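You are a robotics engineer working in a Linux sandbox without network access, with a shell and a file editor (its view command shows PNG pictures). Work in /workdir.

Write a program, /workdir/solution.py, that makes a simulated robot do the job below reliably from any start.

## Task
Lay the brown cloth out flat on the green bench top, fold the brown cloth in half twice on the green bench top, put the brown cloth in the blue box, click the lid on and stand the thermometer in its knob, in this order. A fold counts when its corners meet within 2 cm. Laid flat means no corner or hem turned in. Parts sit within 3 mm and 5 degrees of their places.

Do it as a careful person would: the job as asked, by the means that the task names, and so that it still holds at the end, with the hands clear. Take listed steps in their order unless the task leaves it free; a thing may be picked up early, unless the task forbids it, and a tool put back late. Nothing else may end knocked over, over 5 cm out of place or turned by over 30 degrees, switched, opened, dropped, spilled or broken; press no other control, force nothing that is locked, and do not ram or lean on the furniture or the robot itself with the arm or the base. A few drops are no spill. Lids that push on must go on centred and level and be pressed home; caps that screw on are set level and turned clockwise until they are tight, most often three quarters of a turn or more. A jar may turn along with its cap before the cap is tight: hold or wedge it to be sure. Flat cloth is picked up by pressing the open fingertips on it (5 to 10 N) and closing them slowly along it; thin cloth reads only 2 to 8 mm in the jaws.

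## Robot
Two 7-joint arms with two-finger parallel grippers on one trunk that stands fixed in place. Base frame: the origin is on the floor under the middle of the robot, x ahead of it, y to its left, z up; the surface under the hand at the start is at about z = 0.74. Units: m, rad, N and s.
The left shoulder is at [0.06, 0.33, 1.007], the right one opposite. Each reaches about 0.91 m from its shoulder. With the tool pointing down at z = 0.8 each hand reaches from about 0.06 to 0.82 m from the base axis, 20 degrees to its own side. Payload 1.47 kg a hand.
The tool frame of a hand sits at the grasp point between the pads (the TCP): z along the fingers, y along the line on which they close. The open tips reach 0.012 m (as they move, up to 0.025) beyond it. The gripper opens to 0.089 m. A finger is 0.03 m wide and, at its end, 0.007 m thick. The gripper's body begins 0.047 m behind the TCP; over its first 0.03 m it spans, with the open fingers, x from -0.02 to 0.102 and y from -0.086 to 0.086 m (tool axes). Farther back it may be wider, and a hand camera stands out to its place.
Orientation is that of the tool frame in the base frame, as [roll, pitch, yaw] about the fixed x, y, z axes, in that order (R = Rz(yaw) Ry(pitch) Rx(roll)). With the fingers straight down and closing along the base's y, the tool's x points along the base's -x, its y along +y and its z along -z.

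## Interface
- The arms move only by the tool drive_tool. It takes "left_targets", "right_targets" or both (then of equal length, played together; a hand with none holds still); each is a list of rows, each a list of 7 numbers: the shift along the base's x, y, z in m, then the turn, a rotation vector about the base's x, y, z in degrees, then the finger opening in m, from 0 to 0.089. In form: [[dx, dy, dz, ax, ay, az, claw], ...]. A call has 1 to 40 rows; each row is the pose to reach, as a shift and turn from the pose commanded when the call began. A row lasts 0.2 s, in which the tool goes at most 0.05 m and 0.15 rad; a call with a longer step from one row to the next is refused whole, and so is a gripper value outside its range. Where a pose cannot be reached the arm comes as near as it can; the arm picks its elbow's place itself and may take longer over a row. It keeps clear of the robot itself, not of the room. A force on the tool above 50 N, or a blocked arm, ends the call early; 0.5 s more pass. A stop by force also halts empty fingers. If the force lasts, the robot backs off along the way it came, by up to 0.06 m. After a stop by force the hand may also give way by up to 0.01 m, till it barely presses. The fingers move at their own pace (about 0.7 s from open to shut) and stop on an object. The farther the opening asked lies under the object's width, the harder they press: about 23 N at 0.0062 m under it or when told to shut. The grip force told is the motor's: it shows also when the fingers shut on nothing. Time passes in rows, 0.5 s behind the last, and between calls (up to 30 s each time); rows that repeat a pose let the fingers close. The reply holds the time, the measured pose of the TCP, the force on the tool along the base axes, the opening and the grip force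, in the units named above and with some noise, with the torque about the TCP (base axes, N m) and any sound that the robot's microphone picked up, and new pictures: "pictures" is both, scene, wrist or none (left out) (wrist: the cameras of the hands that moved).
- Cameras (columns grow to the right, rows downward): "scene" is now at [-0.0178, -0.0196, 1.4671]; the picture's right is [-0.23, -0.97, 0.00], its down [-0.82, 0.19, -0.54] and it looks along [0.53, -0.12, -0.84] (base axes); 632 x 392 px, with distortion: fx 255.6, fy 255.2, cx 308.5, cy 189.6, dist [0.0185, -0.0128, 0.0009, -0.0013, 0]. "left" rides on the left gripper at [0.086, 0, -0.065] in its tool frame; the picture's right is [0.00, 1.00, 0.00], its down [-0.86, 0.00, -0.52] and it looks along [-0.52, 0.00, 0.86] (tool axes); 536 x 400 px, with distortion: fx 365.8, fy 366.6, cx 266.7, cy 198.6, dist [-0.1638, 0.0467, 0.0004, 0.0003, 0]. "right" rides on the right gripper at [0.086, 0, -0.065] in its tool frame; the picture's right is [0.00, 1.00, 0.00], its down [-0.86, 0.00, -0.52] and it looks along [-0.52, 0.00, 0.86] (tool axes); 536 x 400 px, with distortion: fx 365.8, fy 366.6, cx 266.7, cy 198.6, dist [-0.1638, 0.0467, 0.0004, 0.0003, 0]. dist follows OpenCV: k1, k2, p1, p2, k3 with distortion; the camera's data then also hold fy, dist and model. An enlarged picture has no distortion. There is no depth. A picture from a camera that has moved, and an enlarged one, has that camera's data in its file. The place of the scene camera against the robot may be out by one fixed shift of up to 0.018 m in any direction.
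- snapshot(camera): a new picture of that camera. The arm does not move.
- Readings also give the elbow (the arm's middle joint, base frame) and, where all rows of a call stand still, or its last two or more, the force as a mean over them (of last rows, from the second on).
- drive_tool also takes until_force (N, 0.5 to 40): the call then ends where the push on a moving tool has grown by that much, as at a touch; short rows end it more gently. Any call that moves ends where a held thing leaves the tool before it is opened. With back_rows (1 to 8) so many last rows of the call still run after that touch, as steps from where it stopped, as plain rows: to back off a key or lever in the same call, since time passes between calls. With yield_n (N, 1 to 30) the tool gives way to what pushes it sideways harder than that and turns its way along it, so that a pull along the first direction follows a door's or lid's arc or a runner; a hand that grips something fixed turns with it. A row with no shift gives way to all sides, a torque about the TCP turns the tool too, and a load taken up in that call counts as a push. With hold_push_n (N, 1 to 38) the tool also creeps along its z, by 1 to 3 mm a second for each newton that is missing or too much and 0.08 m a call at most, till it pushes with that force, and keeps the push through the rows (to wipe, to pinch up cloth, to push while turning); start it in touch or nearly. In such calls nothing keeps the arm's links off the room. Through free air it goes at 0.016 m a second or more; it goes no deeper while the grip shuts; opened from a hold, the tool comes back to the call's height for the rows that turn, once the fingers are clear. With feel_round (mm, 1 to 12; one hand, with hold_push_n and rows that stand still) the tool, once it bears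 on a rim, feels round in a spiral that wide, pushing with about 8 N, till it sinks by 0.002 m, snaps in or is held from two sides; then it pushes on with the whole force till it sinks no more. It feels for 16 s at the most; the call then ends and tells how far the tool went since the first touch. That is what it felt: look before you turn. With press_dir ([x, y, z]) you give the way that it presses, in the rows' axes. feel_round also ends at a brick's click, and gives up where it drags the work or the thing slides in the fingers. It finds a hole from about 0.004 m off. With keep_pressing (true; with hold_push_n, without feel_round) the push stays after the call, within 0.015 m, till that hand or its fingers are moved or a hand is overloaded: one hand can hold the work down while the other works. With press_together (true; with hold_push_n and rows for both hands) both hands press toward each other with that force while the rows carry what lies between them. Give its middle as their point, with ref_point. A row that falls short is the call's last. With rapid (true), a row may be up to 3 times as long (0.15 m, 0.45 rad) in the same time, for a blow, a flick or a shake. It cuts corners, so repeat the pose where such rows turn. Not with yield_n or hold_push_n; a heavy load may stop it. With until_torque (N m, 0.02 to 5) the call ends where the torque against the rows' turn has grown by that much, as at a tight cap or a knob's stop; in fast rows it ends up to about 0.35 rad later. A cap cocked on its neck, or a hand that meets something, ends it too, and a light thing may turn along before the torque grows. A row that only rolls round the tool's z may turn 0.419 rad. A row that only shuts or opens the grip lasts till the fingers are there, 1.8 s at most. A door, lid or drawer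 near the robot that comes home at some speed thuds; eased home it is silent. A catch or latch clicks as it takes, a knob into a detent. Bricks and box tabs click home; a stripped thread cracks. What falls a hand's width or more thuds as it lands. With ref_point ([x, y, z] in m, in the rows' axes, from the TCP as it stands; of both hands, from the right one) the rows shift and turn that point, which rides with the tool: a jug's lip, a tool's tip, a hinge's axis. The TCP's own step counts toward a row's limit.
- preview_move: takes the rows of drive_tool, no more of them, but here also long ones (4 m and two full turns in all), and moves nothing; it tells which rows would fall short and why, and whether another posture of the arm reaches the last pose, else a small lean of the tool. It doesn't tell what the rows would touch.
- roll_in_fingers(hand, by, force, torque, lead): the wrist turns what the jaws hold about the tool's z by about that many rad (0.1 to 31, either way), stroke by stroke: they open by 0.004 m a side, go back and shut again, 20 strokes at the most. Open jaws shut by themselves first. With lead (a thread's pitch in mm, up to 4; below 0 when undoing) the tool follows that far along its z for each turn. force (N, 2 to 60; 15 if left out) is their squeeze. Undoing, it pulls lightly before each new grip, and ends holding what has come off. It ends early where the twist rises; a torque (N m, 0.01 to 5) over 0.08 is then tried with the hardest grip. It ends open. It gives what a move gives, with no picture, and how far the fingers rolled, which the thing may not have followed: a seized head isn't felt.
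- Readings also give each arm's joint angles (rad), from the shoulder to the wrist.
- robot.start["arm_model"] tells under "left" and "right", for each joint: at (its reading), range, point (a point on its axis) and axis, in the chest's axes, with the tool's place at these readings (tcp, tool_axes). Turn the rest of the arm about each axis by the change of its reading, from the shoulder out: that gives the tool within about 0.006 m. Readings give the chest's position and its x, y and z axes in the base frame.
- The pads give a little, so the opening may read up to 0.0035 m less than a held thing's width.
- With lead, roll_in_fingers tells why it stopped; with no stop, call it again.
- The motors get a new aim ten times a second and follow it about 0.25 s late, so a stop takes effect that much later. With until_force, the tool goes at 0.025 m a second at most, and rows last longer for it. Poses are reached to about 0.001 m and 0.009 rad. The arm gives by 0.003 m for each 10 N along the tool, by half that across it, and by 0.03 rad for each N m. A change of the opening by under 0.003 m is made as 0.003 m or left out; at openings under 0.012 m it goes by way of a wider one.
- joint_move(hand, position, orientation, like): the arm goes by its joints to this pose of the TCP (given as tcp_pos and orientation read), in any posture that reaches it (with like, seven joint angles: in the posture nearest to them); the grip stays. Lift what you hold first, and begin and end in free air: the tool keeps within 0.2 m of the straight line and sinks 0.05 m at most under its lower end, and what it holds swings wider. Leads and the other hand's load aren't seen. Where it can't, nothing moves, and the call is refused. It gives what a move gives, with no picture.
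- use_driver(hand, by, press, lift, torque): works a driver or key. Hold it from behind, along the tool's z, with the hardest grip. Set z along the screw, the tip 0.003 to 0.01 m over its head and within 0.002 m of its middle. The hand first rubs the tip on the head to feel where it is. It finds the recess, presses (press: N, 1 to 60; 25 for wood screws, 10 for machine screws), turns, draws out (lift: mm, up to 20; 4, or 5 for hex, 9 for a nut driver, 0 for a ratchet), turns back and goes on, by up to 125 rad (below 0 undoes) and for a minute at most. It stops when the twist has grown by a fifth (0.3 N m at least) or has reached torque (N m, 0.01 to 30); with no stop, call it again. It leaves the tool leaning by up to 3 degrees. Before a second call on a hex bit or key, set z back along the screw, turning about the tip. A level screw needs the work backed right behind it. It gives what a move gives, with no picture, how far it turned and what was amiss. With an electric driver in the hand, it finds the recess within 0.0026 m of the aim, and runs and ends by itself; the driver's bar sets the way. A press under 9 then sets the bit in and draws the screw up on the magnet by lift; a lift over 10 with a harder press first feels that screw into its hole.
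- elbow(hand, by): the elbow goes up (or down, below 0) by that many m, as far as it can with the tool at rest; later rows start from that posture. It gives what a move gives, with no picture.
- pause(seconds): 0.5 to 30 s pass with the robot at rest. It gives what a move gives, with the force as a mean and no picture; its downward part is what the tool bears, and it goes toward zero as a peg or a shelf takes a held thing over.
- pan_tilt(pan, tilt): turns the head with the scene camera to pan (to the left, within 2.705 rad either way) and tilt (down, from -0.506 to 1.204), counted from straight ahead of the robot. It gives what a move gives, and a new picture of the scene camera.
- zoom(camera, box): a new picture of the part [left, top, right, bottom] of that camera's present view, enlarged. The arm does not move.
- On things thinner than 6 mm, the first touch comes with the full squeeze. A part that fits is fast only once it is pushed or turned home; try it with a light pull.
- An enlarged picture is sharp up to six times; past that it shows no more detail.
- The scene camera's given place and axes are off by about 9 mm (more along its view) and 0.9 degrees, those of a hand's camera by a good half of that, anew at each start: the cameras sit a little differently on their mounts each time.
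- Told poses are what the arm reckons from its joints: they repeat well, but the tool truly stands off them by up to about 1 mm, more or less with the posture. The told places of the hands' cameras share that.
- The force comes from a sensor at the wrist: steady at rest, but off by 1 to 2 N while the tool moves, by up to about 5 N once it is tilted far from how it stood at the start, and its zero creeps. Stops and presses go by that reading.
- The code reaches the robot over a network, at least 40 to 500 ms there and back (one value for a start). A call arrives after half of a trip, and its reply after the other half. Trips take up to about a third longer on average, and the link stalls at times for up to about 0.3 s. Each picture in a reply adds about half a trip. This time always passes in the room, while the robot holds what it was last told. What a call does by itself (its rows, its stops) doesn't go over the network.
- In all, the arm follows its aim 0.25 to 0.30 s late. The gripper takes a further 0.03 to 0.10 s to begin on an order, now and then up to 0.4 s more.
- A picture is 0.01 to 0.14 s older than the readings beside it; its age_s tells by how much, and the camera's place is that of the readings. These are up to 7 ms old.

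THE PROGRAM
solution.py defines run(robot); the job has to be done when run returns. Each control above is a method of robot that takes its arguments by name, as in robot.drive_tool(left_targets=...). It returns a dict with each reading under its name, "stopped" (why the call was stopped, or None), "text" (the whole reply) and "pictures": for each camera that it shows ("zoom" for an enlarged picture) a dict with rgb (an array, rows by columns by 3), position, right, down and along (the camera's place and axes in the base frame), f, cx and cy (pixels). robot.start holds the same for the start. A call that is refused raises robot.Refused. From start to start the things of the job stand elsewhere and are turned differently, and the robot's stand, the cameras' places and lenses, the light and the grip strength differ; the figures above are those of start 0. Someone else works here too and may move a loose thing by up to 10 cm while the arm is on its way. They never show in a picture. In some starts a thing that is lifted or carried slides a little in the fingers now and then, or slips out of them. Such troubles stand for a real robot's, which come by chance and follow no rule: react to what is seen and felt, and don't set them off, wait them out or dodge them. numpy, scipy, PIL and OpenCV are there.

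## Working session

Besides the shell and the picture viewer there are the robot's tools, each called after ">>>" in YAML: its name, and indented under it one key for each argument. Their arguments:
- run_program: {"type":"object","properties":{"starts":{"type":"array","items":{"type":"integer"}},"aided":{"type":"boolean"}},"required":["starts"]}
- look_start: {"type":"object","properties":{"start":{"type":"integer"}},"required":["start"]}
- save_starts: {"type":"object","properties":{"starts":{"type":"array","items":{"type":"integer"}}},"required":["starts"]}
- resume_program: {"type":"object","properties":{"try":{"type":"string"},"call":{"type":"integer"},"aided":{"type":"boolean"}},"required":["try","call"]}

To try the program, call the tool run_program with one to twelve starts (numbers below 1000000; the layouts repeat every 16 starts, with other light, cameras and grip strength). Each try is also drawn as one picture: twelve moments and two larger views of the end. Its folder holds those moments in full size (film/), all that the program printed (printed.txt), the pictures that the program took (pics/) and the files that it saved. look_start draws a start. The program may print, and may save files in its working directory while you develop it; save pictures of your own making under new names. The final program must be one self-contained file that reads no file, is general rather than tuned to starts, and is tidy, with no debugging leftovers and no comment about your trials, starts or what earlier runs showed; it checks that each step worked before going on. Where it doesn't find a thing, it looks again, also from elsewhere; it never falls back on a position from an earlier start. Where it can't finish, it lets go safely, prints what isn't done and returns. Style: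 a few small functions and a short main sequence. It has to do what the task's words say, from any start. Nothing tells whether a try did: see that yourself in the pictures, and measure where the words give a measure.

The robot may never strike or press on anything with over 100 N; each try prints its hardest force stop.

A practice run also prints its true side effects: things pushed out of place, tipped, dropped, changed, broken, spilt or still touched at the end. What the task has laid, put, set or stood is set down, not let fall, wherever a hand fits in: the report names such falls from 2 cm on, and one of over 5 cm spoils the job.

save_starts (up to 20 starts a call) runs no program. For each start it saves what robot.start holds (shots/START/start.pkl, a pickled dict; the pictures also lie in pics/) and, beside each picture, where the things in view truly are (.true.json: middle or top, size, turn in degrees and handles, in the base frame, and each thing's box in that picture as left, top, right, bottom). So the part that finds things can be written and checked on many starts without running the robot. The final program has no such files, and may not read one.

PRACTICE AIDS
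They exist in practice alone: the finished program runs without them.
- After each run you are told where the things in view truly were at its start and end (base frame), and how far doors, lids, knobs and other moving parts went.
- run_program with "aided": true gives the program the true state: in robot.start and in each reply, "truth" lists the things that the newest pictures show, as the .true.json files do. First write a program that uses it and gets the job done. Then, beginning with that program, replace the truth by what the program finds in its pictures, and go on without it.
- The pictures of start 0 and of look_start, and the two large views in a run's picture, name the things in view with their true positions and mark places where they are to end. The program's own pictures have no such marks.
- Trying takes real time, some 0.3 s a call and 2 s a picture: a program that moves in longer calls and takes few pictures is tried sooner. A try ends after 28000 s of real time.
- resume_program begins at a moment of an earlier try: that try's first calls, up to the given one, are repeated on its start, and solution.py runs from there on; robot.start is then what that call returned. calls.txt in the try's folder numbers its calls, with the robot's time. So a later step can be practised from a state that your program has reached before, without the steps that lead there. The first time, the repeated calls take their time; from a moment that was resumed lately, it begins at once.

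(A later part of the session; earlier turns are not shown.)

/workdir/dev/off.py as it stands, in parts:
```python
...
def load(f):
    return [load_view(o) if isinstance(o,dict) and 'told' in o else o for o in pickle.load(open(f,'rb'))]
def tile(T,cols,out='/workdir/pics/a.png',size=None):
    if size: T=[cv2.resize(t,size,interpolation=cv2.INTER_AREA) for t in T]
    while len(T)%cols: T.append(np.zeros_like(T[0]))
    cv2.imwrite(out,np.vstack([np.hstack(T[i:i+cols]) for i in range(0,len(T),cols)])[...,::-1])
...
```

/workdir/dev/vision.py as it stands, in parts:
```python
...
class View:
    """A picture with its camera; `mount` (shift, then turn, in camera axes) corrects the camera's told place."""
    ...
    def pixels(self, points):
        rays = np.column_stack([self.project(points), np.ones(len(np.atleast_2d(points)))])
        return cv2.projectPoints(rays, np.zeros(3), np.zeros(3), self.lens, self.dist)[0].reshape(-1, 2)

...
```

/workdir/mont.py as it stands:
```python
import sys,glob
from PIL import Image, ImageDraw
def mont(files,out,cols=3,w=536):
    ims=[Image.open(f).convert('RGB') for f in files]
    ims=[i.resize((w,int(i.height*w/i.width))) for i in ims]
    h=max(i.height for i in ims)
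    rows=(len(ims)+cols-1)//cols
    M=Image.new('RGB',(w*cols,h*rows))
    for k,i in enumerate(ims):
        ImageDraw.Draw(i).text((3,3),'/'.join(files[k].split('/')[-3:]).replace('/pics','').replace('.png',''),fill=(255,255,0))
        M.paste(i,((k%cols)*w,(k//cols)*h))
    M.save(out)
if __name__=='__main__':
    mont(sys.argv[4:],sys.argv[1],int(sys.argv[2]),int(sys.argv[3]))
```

```bash
cd /workdir && cat dev/survey.py dev/lid.py; cat lg.sh; cat dev/off.py; cat tops.py
```

```text
# ------------------------------------------------------------------ finding the things

BOX_SIDE, BOX_RIM, BOX_FILL = 0.222, 0.102, 0.058
LID_SIDE, LID_PLATE, LID_HEIGHT = 0.23, (0.008, 0.012), 0.04
SOLIDS = {"box": (BOX_SIDE, BENCH, BENCH + BOX_RIM), "lid": (LID_SIDE, BENCH + LID_PLATE[0], BENCH + LID_PLATE[1])}
COLOURS = {"box": ("blue", (0, -1, 1)), "lid": ("white", (1, 0, 0))}


def solid(name, place, margin=0.0):
    side, *heights = SOLIDS[name]
    return square(place, side + 2 * margin, *heights)


def edges_of(view, name, place, margin=0.04):
    return edge_points(view, *COLOURS[name], solid(name, place, margin))


def robust_fit(residuals, start, scale):
    for loss, width in (("soft_l1", 5.0), ("cauchy", 0.5)):
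        start = least_squares(residuals, start, loss=loss, f_scale=width, x_scale=scale, max_nfev=40).x
    return start


def fit_place(name, sightings, guess):
    """The x, y and yaw at which the thing's silhouette fits these (view, edge points) best, and the misfit."""
    residuals = lambda place: np.concatenate([outside(v, points, solid(name, place)) for v, points in sightings])
    fits = [robust_fit(residuals, np.r_[guess[:2], guess[2] + turn], [0.01, 0.01, 5]) for turn in (0, 45)]
    best = min(fits, key=lambda place: np.abs(residuals(place)).mean())
    return best, np.median(np.abs(residuals(best)))


def bench_outline(view):
    found = blobs(grown(view.mask("green"), -1), 2000)
    if not found:
        raise Failed("the bench is not in view")
    outline = view.on_plane(found[0], BENCH)
    return cv2.boxPoints(cv2.minAreaRect(np.float32(outline))).astype(float)


def spot(view, name, bench):
    """The rough middle of the box (the largest blue thing) or of the lid (a small blue thing on white)."""
    above = view.region([at(p, BENCH) for p in bench])
    for contour in blobs(grown(view.mask("blue") & above, 1), 15):
        z = BENCH + (0.06 if name == "box" else 0.026)
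        middle, radius = cv2.minEnclosingCircle(np.float32(view.on_plane(contour, z)))
        if name == "box" and radius > 0.1:
            return np.r_[middle, 0]
        around = view.region(square(np.r_[middle, 0], 0.15, BENCH))
        if name == "lid" and radius < 0.05 and view.mask("white")[around].mean() > 0.45:
            return np.r_[middle, 0]
    raise Failed("the %s is not in view" % name)


def locate(rig, world, name, scene=None):
    """Finds the box or the lid in an enlarged scene picture; gives its place and the sighting."""
    scene = scene or rig.look("scene")
    guess = spot(scene, name, world.bench)
    view = rig.zoom(scene, solid(name, guess, 0.07))
    sighting = view, edges_of(view, name, guess, 0.08)
    return fit_place(name, [sighting], guess)[0], sighting


def eye_pose(hand, target, distance, yaw, lean=(0, 0)):
    """The pose whose camera sees the target from that distance, above the fingers in the picture."""
    pose = Pose([0, 0, 0], yaw, lean)
    camera = target - distance * pose.rot.apply([-np.sin(0.40), 0, np.cos(0.40)])
    return pose.but(pos=camera - pose.rot.apply([0.086, 0, -0.065]))


def reach_lean(hand, point, spare=0.0):
    """How far the fingers must point away from the shoulder to reach a point."""
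    away = point[:2] - [0.06, 0.33 * SIDE[hand]]
    upright = 0.69 - 2.0 * max(point[2] - 0.9, 0) ** 2
    return unit(away) * np.clip((np.linalg.norm(away) + spare - upright) / 0.0038, 0, 45)


def calibrate(rig, places, sightings):
    """Fits the three cameras' mounts together with the places of box and lid; gives the worst view's misfit."""
    cameras, names = list(rig.mounts), list(places)
    spread = np.concatenate([[0.012] * 6 if c == "scene" else [0.004] * 3 + [0.006] * 3 for c in cameras])

    def misfits(x):
        for name, view, points in sightings:
            view.correct(x[:18].reshape(3, 6)[cameras.index(view.camera)])
            yield outside(view, points, solid(name, x[18:].reshape(2, 3)[names.index(name)]))

    x = robust_fit(lambda x: np.concatenate([*misfits(x), x[:18] / spread]),
                   np.concatenate([np.zeros(18), *places.values()]), np.r_[spread, [0.005, 0.005, 1] * 2])
    rig.mounts = dict(zip(cameras, x[:18].reshape(3, 6)))
    places.update(zip(names, x[18:].reshape(2, 3)))
    return max(np.median(np.abs(m)) for m in misfits(x))


def survey(rig):
    """Finds bench, box and lid, and calibrates the cameras on them."""
    scene = rig.look("scene")
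    world = SimpleNamespace(bench=bench_outline(scene))
    places, sightings = {}, []
    for name in SOLIDS:
        places[name], sighting = locate(rig, world, name, scene)
        sightings.append((name, *sighting))
    watched = {"left": ("lid", 0.34), "right": ("box", 0.34)}
    for yaw in (180, 90, 0):
        poses = {}
        for hand, (name, distance) in watched.items():
            target = at(places[name], SOLIDS[name][2])
            lean = reach_lean(hand, at(target, 1.05), 0.03) * 0.7
            poses[hand] = eye_pose(hand, target, distance, yaw * SIDE[hand], lean)
        rig.move(poses, rest=2, pictures="wrist")
        for hand, (name, _) in watched.items():
            view = View(rig.last["pictures"][hand], hand)
            sightings.append((name, view, edges_of(view, name, places[name], 0.05)))
    misfit = calibrate(rig, places, sightings)
    dbg("calibrated", misfit, places, rig.mounts)  #DBG
    if misfit > 1.0:
        raise Failed("the pictures of box and lid do not agree")
    scene.correct(rig.mounts["scene"])
    world.bench, world.box, world.lid = bench_outline(scene), places["box"], places["lid"]
    return world


# ------------------------------------------------------------------ the lid

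KNOB = 0.031


def small_things(world, scene):
    """Outlines, on the bench, of what stands there besides box, lid and cloth."""
    inner = world.bench.mean(0) + (world.bench - world.bench.mean(0)) * 0.97
    mask = scene.region([at(p, BENCH) for p in inner]) & ~scene.mask("green") & ~grown(scene.mask("brown"), 3)
    for name in SOLIDS:
        mask &= ~scene.region(solid(name, getattr(world, name), 0.012))
    outlines = [scene.on_plane(c, BENCH) for c in blobs(grown(grown(mask, -1), 1), 25)]
    return [o for o in outlines if np.ptp(o, axis=0).max() < 0.22]


def on_bench(world, points, margin):
    return all(cv2.pointPolygonTest(np.float32(world.bench), (float(p[0]), float(p[1])), True) > margin for p in points)


def knob_grip(hand, place, foot=BENCH, yaw=None):
    """The pose that holds the lid by its knob, leaning about the closing line if the reach calls for it."""
    point = at(place, foot + LID_PLATE[1] + TIP + 0.004)
    lean = reach_lean(hand, point)
    if np.linalg.norm(lean) > 0:
        yaw = wrist_yaw(hand, heading(lean) + 180)
    point[2] += 0.012 * np.sin(np.radians(np.linalg.norm(lean)))
    return Pose(point - at(unit(lean + 1e-9), 0) * 0.015 * np.sin(np.radians(np.linalg.norm(lean))), yaw, lean, 0.06)


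def take_lid(rig, world, hand, yaw):
    world.lid = locate(rig, world, "lid")[0]
    grip = knob_grip(hand, world.lid, yaw=yaw)
    rig.go({hand: [grip.but(pos=at(grip.pos, 0.93)), grip.moved([0, 0, 0.05])]})
    rig.go({hand: grip}, step=0.02)
    rig.go({hand: grip.but(grip=0.0)}, rest=3)
    if abs(rig.width(hand) - KNOB) > 0.006:
        raise Failed("the knob is not in the fingers")
    return grip.but(grip=0.0)


def shift_lid(rig, world, place, obstacles):
    """Carries the lid low over the bench with the left hand and sets it down at a new place."""
    grip = take_lid(rig, world, "left", 150)
    swept = np.vstack([solid("lid", p)[:, :2] for p in (world.lid, place)])
    lift = np.array([0, 0, 0.012 if all(gap(swept, o) > 0.01 for o in obstacles) else 0.058])
    turn = Rot.from_euler("z", place[2] - world.lid[2], degrees=True)
    goal = Pose(at(place, 0) + turn.apply(grip.pos - at(world.lid, 0)), grip.yaw + place[2] - world.lid[2],
                turn.apply(at(grip.lean, 0))[:2], 0.0)
    rig.go({"left": [grip.moved(lift), goal.moved(lift), goal.moved([0, 0, 0.006])]}, step=0.025)
    rig.move({"left": goal.moved([0, 0, -0.006])}, step=0.004, until_force=3)
    here = rig.pose("left").but(grip=0.06)
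    rig.go({"left": here}, rest=2)
    rig.go({"left": here.moved([0, 0, 0.06])})


def clear_lid(rig, world):
    """Moves the lid aside if it lies where the cloth is to be spread."""
    needed = square(np.r_[world.cloth_place + [0.02, 0], 0], CLOTH + 0.12, 0)[:, :2]
    if gap(solid("lid", world.lid)[:, :2], needed) > 0:
        return
    obstacles = small_things(world, rig.look("scene"))
    options = []
    for dx, dy, yaw in itertools.product(np.arange(-0.12, 0.2, 0.02), np.arange(0, 0.36, 0.02),
                                         (world.lid[2], 90 * round(world.lid[2] / 90))):
        place = np.r_[world.lid[:2] + [dx, dy], yaw]
        corners = solid("lid", place)[:, :2]
        if on_bench(world, corners, 0.005) and stretch_of("left", place) < 0.7:
            crowded = sum(max(0, 0.02 - gap(corners, o)) for o in obstacles) * 5 + max(0, 0.015 - gap(corners, needed))
            options.append((20 * crowded + np.hypot(dx, dy) + abs(yaw - world.lid[2]) / 1000, place))
    place = min(options, key=lambda o: o[0])[1]
    dbg("lid to", place, [o.mean(0) for o in obstacles])  #DBG
    shift_lid(rig, world, place, obstacles)
    rig.park("left")
    world.lid = locate(rig, world, "lid")[0]

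#!/bin/bash
# lg.sh run from to
awk -v a=$2 -v b=$3 'match($0,/^\[[0-9]+\]/){n=substr($0,2,RLENGTH-2)+0} n>=a&&n<=b' /workdir/runs/$1/log.txt | grep -v -e '^STATE' -e 'snapshot t=' -e 'zoom t=' | sed -e "s/the force on the tool changed by as much as was asked; the commanded pose now lies on the row's line, as far along as the tool got/FORCE/; s/out of reach, approached as far as the arm can/SHORT/; s/np.float64//g; s/array//g; s/, /,/g" | cut -c1-${4:-300}
# offline helpers
import pickle,glob,sys,os
for f in ('core','dbg','vision','outline','survey','cloth','lid','thermo'):
    if os.path.exists(f'/workdir/dev/{f}.py'): exec(open(f'/workdir/dev/{f}.py').read())
dbg=print
def load_view(d):
    p=dict(rgb=d['rgb'],position=d['told'][0],right=d['told'][1][:,0],down=d['told'][1][:,1],along=d['told'][1][:,2],f=d['lens'][0,0],fy=d['lens'][1,1],cx=d['lens'][0,2],cy=d['lens'][1,2],dist=d['dist'])
    v=View(p,d['camera']); v.pos,v.axes=d['pos'],d['axes']; return v
def load(f):
    return [load_view(o) if isinstance(o,dict) and 'told' in o else o for o in pickle.load(open(f,'rb'))]
def tile(T,cols,out='/workdir/pics/a.png',size=None):
    if size: T=[cv2.resize(t,size,interpolation=cv2.INTER_AREA) for t in T]
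    while len(T)%cols: T.append(np.zeros_like(T[0]))
    cv2.imwrite(out,np.vstack([np.hstack(T[i:i+cols]) for i in range(0,len(T),cols)])[...,::-1])
def topdown(v,c,half=0.2,n=360,z=0.742):
    g=np.linspace(half,-half,n); X,Y=np.meshgrid(g+c[0],g+c[1],indexing='ij')
    px=v.pixels(np.c_[X.ravel(),Y.ravel(),np.full(n*n,z)]).reshape(n,n,2).astype(np.float32)
    return cv2.remap(v.rgb,px[...,0],px[...,1],cv2.INTER_LINEAR)
exec(open('/workdir/dev/off.py').read())
cols=int(sys.argv[1]); n=int(sys.argv[2]); T=[]
for d in sys.argv[3:]:
    fs=sorted(glob.glob(d+'/*_cloth.pkl')) if os.path.isdir(d) else [d]
    for f in fs:
        v,line,tr=load(f); c=(line.min(0)+line.max(0))/2; half=max(0.12,np.ptp(line,axis=0).max()/2+0.02)
        im=topdown(v,c,half,n)
        if tr:
            for P in tr['own_corners']:
                cv2.circle(im,(int((c[1]+half-P[1])/(2*half)*n),int((c[0]+half-P[0])/(2*half)*n)),2,(255,0,0),-1)
        cv2.putText(im,f.split('/')[-2].split('_',1)[1]+' '+f.split('/')[-1][:3]+(' %.2f'%tr['lies_open'] if tr else ''),(3,14),0,0.45,(255,255,0),1); T.append(im)
tile(T,cols)
```

>>> resume_program:
  try: "019_start12"
  call: 103
  aided: true

```text
start 12: the program ran to its end; ended at 319 s after 15 calls; force stops 0; side effects: none; picture: runs/020_start12/film.png
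truly, at the start (base frame, m): brown cloth middle [0.55, 0.034, 0.756], its own corners [[0.599, 0.068, 0.741], [0.645, 0.004, 0.741], [0.436, -0.078, 0.743], [0.498, 0.145, 0.742]], 32% lying open; green bench top top [0.7, 0.05, 0.74], turned -90.0 degrees; blue box top [0.57, -0.275, 0.798], turned -90.0 degrees; thermometer middle [0.478, 0.463, 0.76], turned 168.0 degrees; white lid middle [0.755, 0.235, 0.76], turned -170.0 degrees; thermometer stand middle [0.43, 0.375, 0.758], turned -90.0 degrees; blue box middle [0.57, -0.275, 0.791], turned -90.0 degrees
truly, at the end (base frame, m): brown cloth middle [0.568, -0.296, 0.807], its own corners [[0.632, -0.218, 0.8], [0.638, -0.214, 0.808], [0.647, -0.234, 0.8], [0.632, -0.214, 0.799]], 25% lying open; green bench top top [0.7, 0.05, 0.74], turned -90.0 degrees; blue box top [0.57, -0.275, 0.798], turned -90.0 degrees; thermometer middle [0.478, 0.463, 0.76], turned 168.0 degrees; white lid middle [0.736, 0.435, 0.76], turned -180.0 degrees; blue box middle [0.57, -0.275, 0.791], turned -90.0 degrees; thermometer stand middle [0.43, 0.375, 0.758], turned -90.0 degrees
real 345.8521819114685
```

```bash
cd /workdir && ls runs | tail -3 && ./lg.sh 020_start12 0 60 && ls runs/020_start12/pics
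```

```text
018_start12
019_start12
020_start12
   TRUE cloth  [[0.658,0.003,0.741],[0.646,-0.001,0.746],[0.648,0.007,0.741],[0.656,0.011,0.742]] 0.26 0.763
   SEEN sides [0.1694 0.1712 0.1593 0.1581] blunt [0.0004 0.0084 0.0064 0.0071] ragged 0.0074 area 0.263
[4] go<hover<box_cloth  t=290.8 | r [0.5016,0.0856,0.8069] y-91 l[6,0] F[0.1,-0.6,0.4] w0.0355
[5] go<pinch<box_cloth  t=292.5 | r [0.5004,0.0836,0.7708] y-91 l[6,0] F[0.2,-0.7,0.2] w0.0355
[6] press<pinch<box_cloth  t=294.8 | r [0.5012,0.084,0.7659] y-91 l[6,0] F[-2.0,-2.8,7.7] w0.0359
[7] press<pinch<box_cloth  t=298.7 | r [0.5193,0.0857,0.7673] y-91 l[6,0] F[-1.8,-1.2,7.7] w0.0066
[8] pinch<box_cloth  t=300.1 | r [0.5183,0.0834,0.7815] y-91 l[6,0] F[0.1,-0.8,-0.1] w0.0035
[9] go<through<lift  t=306.6 | r [0.5681,-0.2459,1.0599] y-0 l[0,0] F[-0.1,-0.5,-0.4] w0.0035
[10] go<through<box_cloth  t=309.1 | r [0.5702,-0.1856,0.9913] y0 l[0,0] F[0.4,-1.0,-0.6] w0.0035
[11] go<through<lay  t=312.7 | r [0.5683,-0.3491,0.8347] y-0 l[0,0] F[0.3,-0.2,-0.2] w0.0035
[12] go<slip_off<box_cloth  t=314.5 | r [0.5681,-0.3507,0.8347] y-0 l[0,0] F[0.1,-0.5,-0.1] w0.0175
[13] go<slip_off<box_cloth  t=316.5 | r [0.5681,-0.3567,0.8949] y-0 l[0,0] F[-0.1,-0.4,-0.2] w0.0175
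[14]   t=318.4 | r [0.4504,-0.5005,1.0002] y-1 l[0,0] F[-0.2,-0.9,-0.5] w0.0175
   TRUE cloth  [[0.632,-0.218,0.8],[0.638,-0.214,0.808],[0.647,-0.234,0.8],[0.632,-0.214,0.799]] 0.25 0.836
   SEEN sides [0.182  0.1911 0.1744 0.1869] blunt [0.0234 0.0015 0.0145 0.01  ] ragged 0.0172 area 0.323
136_scene.json
136_scene.png
137_zoom.json
137_zoom.png
140_right.json
140_right.png
141_right.json
141_right.png
142_right.json
142_right.png
143_right.json
143_right.png
143_scene.json
143_scene.png
144_right.json
144_right.png
144_scene.json
144_scene.png
145_right.json
145_right.png
145_scene.json
145_scene.png
146_right.json
146_right.png
149_scene.json
149_scene.png
150_zoom.json
150_zoom.png
```

```bash
cd /workdir && cd runs/020_start12/pics && python3 ../../../mont.py /workdir/pics/a.png 4 450 137_zoom.png 140_right.png 141_right.png 142_right.png 143_right.png 143_scene.png 144_right.png 145_right.png 145_scene.png 146_right.png 150_zoom.png
```

```text
(no output)
```

View /workdir/pics/a.png

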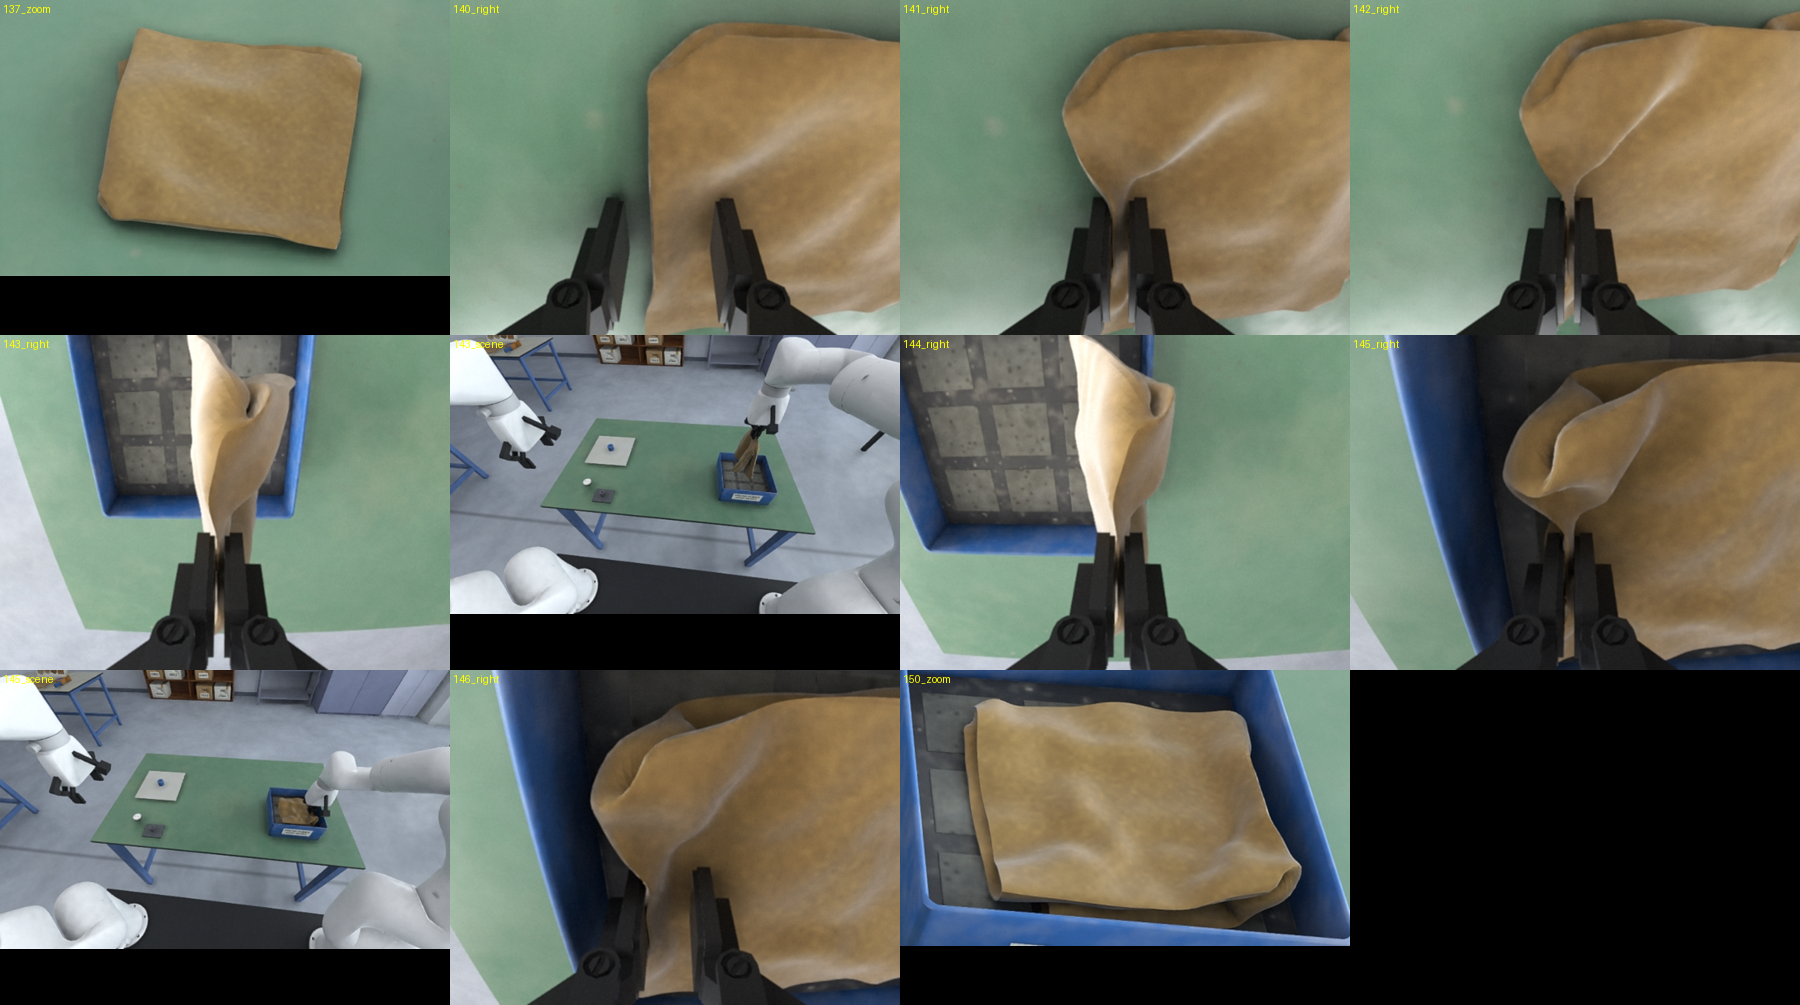

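```bash
cd /workdir && cat > /tmp/v3.py <<'E'
exec(open('/workdir/dev/off.py').read())
D=pickle.load(open('dev/data16.pkl','rb'))
print(type(D), list(D)[:3] if isinstance(D,dict) else len(D))
d=D[0]; print(d.keys()); 
for k,v in d['truth'].items() if isinstance(d['truth'],dict) else enumerate(d['truth']): print(k,v)
print(type(d['th0']), d['th0'].keys() if isinstance(d['th0'],dict) else '')
E
python3 /tmp/v3.py; cat dev/t_cal2.py; cat shots/0/*scene*.true.json shots/0/pics/*scene*.true.json 2>/dev/null | head -c 3000
```

```text
<class 'list'> 16
dict_keys(['scene', 'zcloth', 'zbox', 'zlid', 'zth', 'lid0', 'box0', 'lid1', 'box1', 'lid2', 'box2', 'th0', 'cl0', 'th1', 'truth'])
brown cloth {'name': 'brown cloth', 'centre': [0.44, -0.105, 0.758], 'corners': [[0.54, -0.074, 0.744], [0.345, 0.009, 0.742], [0.323, -0.166, 0.75], [0.497, -0.181, 0.773]], 'top_z': 0.8, 'own_corners': [[0.477, -0.031, 0.741], [0.545, -0.1, 0.742], [0.331, -0.171, 0.741], [0.345, 0.009, 0.742]], 'lies_open': 0.33}
green bench top {'name': 'green bench top', 'top': [0.6, -0.1, 0.74], 'size': [1.18, 0.68], 'yaw': -90.0}
blue box {'name': 'blue box', 'centre': [0.47, -0.425, 0.791], 'size': [0.224, 0.224, 0.102], 'yaw': -90.0, 'tilt': 0, 'foot_top_z': [0.74, 0.842]}
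thermometer {'name': 'thermometer', 'centre': [0.311, 0.16, 0.76], 'size': [0.04, 0.04, 0.04], 'yaw': 68.0, 'tilt': 0, 'foot_top_z': [0.74, 0.78]}
white lid {'name': 'white lid', 'centre': [0.599, 0.144, 0.76], 'size': [0.23, 0.23, 0.04], 'yaw': 70.0, 'tilt': 0, 'foot_top_z': [0.74, 0.78]}
thermometer stand {'name': 'thermometer stand', 'centre': [0.33, 0.225, 0.758], 'size': [0.09, 0.07, 0.036], 'yaw': -90.0, 'tilt': 0, 'foot_top_z': [0.74, 0.776]}
<class 'dict'> dict_keys(['position', 'right', 'down', 'along', 'f', 'cx', 'cy', 'fy', 'dist', 'model', 'age_s', 'rgb'])
import pickle,sys
exec(open('dev/core.py').read()); exec(open('dev/vision.py').read())
np.set_printoptions(precision=2,suppress=True,linewidth=200)
D=pickle.load(open('dev/data16.pkl','rb'))
G=[]
for s,d in enumerate(D):
    t=d['truth']; L=np.r_[t['white lid']['centre'][:2],t['white lid']['yaw']]; Bx=np.r_[t['blue box']['centre'][:2],t['blue box']['yaw']]
    obs=[]
    for k,c in (('lid0',0),('lid1',0),('lid2',0),('zlid',2)):
        v=View(d[k],c); obs.append((v,0,edge_points(v,'white',(1,0,0),square(L,0.30,0.75))))
    for k,c in (('box0',1),('box1',1),('box2',1),('zbox',2)):
        v=View(d[k],c); obs.append((v,1,edge_points(v,'blue',(0,-1,1),square(Bx,0.30,0.74,0.842))))
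    def res(x,split=False):
        out=[]
        g=x[24:30]; I=x[30:].reshape(3,4)
        for v,o,pts in obs:
            v.correct(x[6*v.camera:6*v.camera+6])
            solid=square(x[18:21],0.23+g[4],0.746+g[0],0.75+g[1]) if o==0 else np.r_[square(x[21:24],0.222+g[5],0.842),square(x[21:24],0.221+g[2],0.74+g[3])]
            i=I[v.camera]
            out.append(outside(v,pts*(1+i[0]+i[3]*(pts**2).sum(1,keepdims=True))+i[1:3],solid))
        if split: return out
        pri=np.r_[x[:12]/np.tile([.004]*3+[.006]*3,2),x[12:18]/([.012]*3+[.012]*3),g/0.003,x[30:]/0.01]*0.3
        return np.r_[np.concatenate(out),pri]
    x=np.r_[np.zeros(18),L+[0.01,0.01,2],Bx+[0.01,-0.01,2],np.zeros(18)]
    xs=np.r_[np.full(18,0.005),[.005,.005,1]*2,[.003]*18]
    for fs in (8,0.5): x=least_squares(res,x,loss='soft_l1' if fs>1 else 'cauchy',f_scale=fs,x_scale=xs).x
    r=res(x,True)
    print(s,'lid',(x[18:21]-L)*[1e3,1e3,1],'box',(x[21:24]-Bx)*[1e3,1e3,1],'g',x[24:30]*1e3,'res %.2f'%np.mean([np.median(abs(a)) for a in r]),'I',np.round(x[30:38]*1e3).astype(int),[d[k]['age_s'] for k in('lid0','box0')])
    G.append(x[24:])
print(np.mean(G,0)*1e3,np.std(G,0)*1e3)
{"time_s": 0.0, "things": [{"name": "brown cloth", "centre": [0.44, -0.105, 0.758], "corners": [[0.54, -0.074, 0.744], [0.345, 0.009, 0.742], [0.323, -0.166, 0.75], [0.497, -0.181, 0.773]], "top_z": 0.8, "own_corners": [[0.477, -0.031, 0.741], [0.545, -0.1, 0.742], [0.331, -0.171, 0.741], [0.345, 0.009, 0.742]], "lies_open": 0.33, "box": [274, 165, 334, 229]}, {"name": "green bench top", "top": [0.6, -0.1, 0.74], "size": [1.18, 0.68], "yaw": -90.0}, {"name": "blue box", "top": [0.47, -0.425, 0.798], "size": [0.212, 0.212], "yaw": -90.0}, {"name": "thermometer", "centre": [0.311, 0.16, 0.76], "size": [0.04, 0.04, 0.04], "yaw": 68.0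, "tilt": 0, "foot_top_z": [0.74, 0.78], "box": [214, 234, 229, 249]}, {"name": "white lid", "centre": [0.599, 0.144, 0.76], "size": [0.23, 0.23, 0.04], "yaw": 70.0, "tilt": 0, "foot_top_z": [0.74, 0.78], "box": [181, 139, 263, 197]}, {"name": "blue box", "centre": [0.47, -0.425, 0.791], "size": [0.224, 0.224, 0.102], "yaw": -90.0, "tilt": 0, "foot_top_z": [0.74, 0.842], "box": [351, 120, 447, 200]}, {"name": "thermometer stand", "centre": [0.33, 0.225, 0.758], "size": [0.09, 0.07, 0.036], "yaw": -90.0, "tilt": 0, "foot_top_z": [0.74, 0.776], "box": [185, 229, 218, 258]}]}
```

View /workdir/start0/pics/000_scene.png

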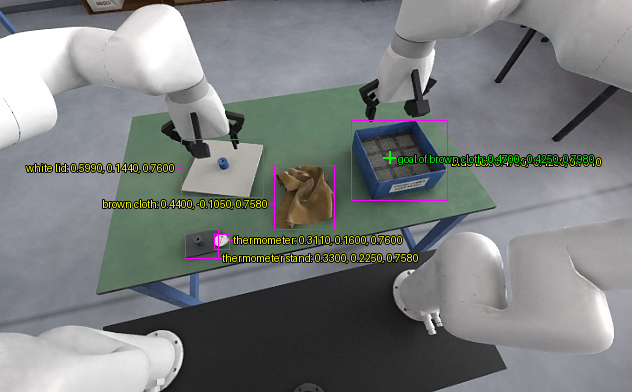

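```bash
cd /workdir && cat > /tmp/v3.py <<'E'
exec(open('/workdir/dev/off.py').read())
D=pickle.load(open('dev/data16.pkl','rb'))
T=[]
for s,d in enumerate(D):
    t=d['truth']['thermometer']; print(s,t['centre'],t['yaw'],t['tilt'],t['foot_top_z'],d['truth']['thermometer stand']['centre'],d['truth']['blue box']['centre'],d['truth']['white lid']['centre'],np.round(d['th0']['position'],3),np.round(d['th1']['position'],3))
    for k,c in (('zth','scene'),('th0','left'),('th1','left')):
        v=View(d[k],c); p=v.pixels(t['centre'])[0]; r=v.lens[0,0]*0.06/np.linalg.norm(v.pos-t['centre'])
        M=np.float32([[150/r,0,150-150/r*p[0]],[0,150/r,150-150/r*p[1]]])
        im=cv2.warpAffine(v.rgb,M,(300,300),flags=cv2.INTER_CUBIC); cv2.putText(im,f'{s} {k}',(3,14),0,0.45,(255,255,0),1); T.append(im)
tile(T[:24],6); tile(T[24:],6,'/workdir/pics/b.png')
E
python3 /tmp/v3.py
```

```text
0 [0.311, 0.16, 0.76] 68.0 0 [0.74, 0.78] [0.33, 0.225, 0.758] [0.47, -0.425, 0.791] [0.599, 0.144, 0.76] [0.273 0.16  0.957] [0.311 0.088 0.947]
1 [0.434, 0.282, 0.76] -84.0 180 [0.74, 0.78] [0.386, 0.375, 0.758] [0.52, -0.275, 0.791] [0.706, 0.415, 0.76] [0.395 0.281 0.957] [0.432 0.208 0.948]
2 [0.541, 0.241, 0.76] -147.0 0 [0.74, 0.78] [0.43, 0.375, 0.758] [0.57, -0.275, 0.791] [0.756, 0.336, 0.76] [0.501 0.241 0.956] [0.54  0.168 0.948]
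3 [0.421, 0.217, 0.76] 108.0 0 [0.74, 0.78] [0.38, 0.375, 0.758] [0.52, -0.275, 0.791] [0.707, 0.322, 0.76] [0.382 0.218 0.957] [0.421 0.145 0.948]
4 [0.302, 0.284, 0.768] 79.0 0 [0.748, 0.788] [0.324, 0.321, 0.758] [0.47, -0.325, 0.791] [0.588, 0.375, 0.76] [0.263 0.283 0.965] [0.301 0.21  0.955]
5 [0.325, 0.114, 0.76] 130.0 180 [0.74, 0.78] [0.309, 0.218, 0.758] [0.47, -0.325, 0.791] [0.54, 0.387, 0.76] [0.284 0.113 0.956] [0.324 0.041 0.948]
6 [0.492, 0.308, 0.76] 58.0 0 [0.74, 0.78] [0.38, 0.375, 0.758] [0.52, -0.275, 0.791] [0.773, 0.264, 0.76] [0.453 0.307 0.957] [0.493 0.235 0.948]
7 [0.291, 0.289, 0.76] -15.0 180 [0.74, 0.78] [0.341, 0.375, 0.758] [0.47, -0.275, 0.791] [0.652, 0.374, 0.76] [0.252 0.29  0.958] [0.291 0.218 0.947]
8 [0.298, 0.465, 0.76] 0.0 0 [0.74, 0.78] [0.28, 0.375, 0.758] [0.42, -0.275, 0.791] [0.584, 0.379, 0.76] [0.259 0.466 0.956] [0.299 0.393 0.947]
9 [0.362, 0.386, 0.768] -112.0 0 [0.748, 0.788] [0.372, 0.415, 0.758] [0.47, -0.275, 0.791] [0.626, 0.288, 0.76] [0.322 0.386 0.964] [0.362 0.315 0.956]
10 [0.445, 0.469, 0.76] -170.0 0 [0.74, 0.78] [0.38, 0.375, 0.758] [0.52, -0.275, 0.791] [0.701, 0.223, 0.76] [0.406 0.47  0.956] [0.446 0.396 0.948]
11 [0.431, 0.18, 0.76] 160.0 0 [0.74, 0.78] [0.43, 0.325, 0.758] [0.57, -0.325, 0.791] [0.677, 0.335, 0.76] [0.392 0.179 0.958] [0.43  0.107 0.947]
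12 [0.478, 0.463, 0.76] 168.0 0 [0.74, 0.78] [0.43, 0.375, 0.758] [0.57, -0.275, 0.791] [0.755, 0.235, 0.76] [0.439 0.463 0.957] [0.479 0.391 0.947]
13 [0.254, 0.176, 0.76] -153.0 0 [0.74, 0.78] [0.28, 0.325, 0.758] [0.42, -0.325, 0.791] [0.499, 0.33, 0.76] [0.216 0.176 0.957] [0.254 0.102 0.947]
14 [0.366, 0.473, 0.76] -21.0 0 [0.74, 0.78] [0.33, 0.325, 0.758] [0.47, -0.325, 0.791] [0.605, 0.237, 0.76] [0.326 0.474 0.957] [0.366 0.401 0.947]
15 [0.334, 0.334, 0.752] 69.0 57 [0.721, 0.784] [0.382, 0.283, 0.758] [0.52, -0.375, 0.791] [0.672, 0.248, 0.76] [0.295 0.334 0.949] [0.335 0.262 0.939]
```

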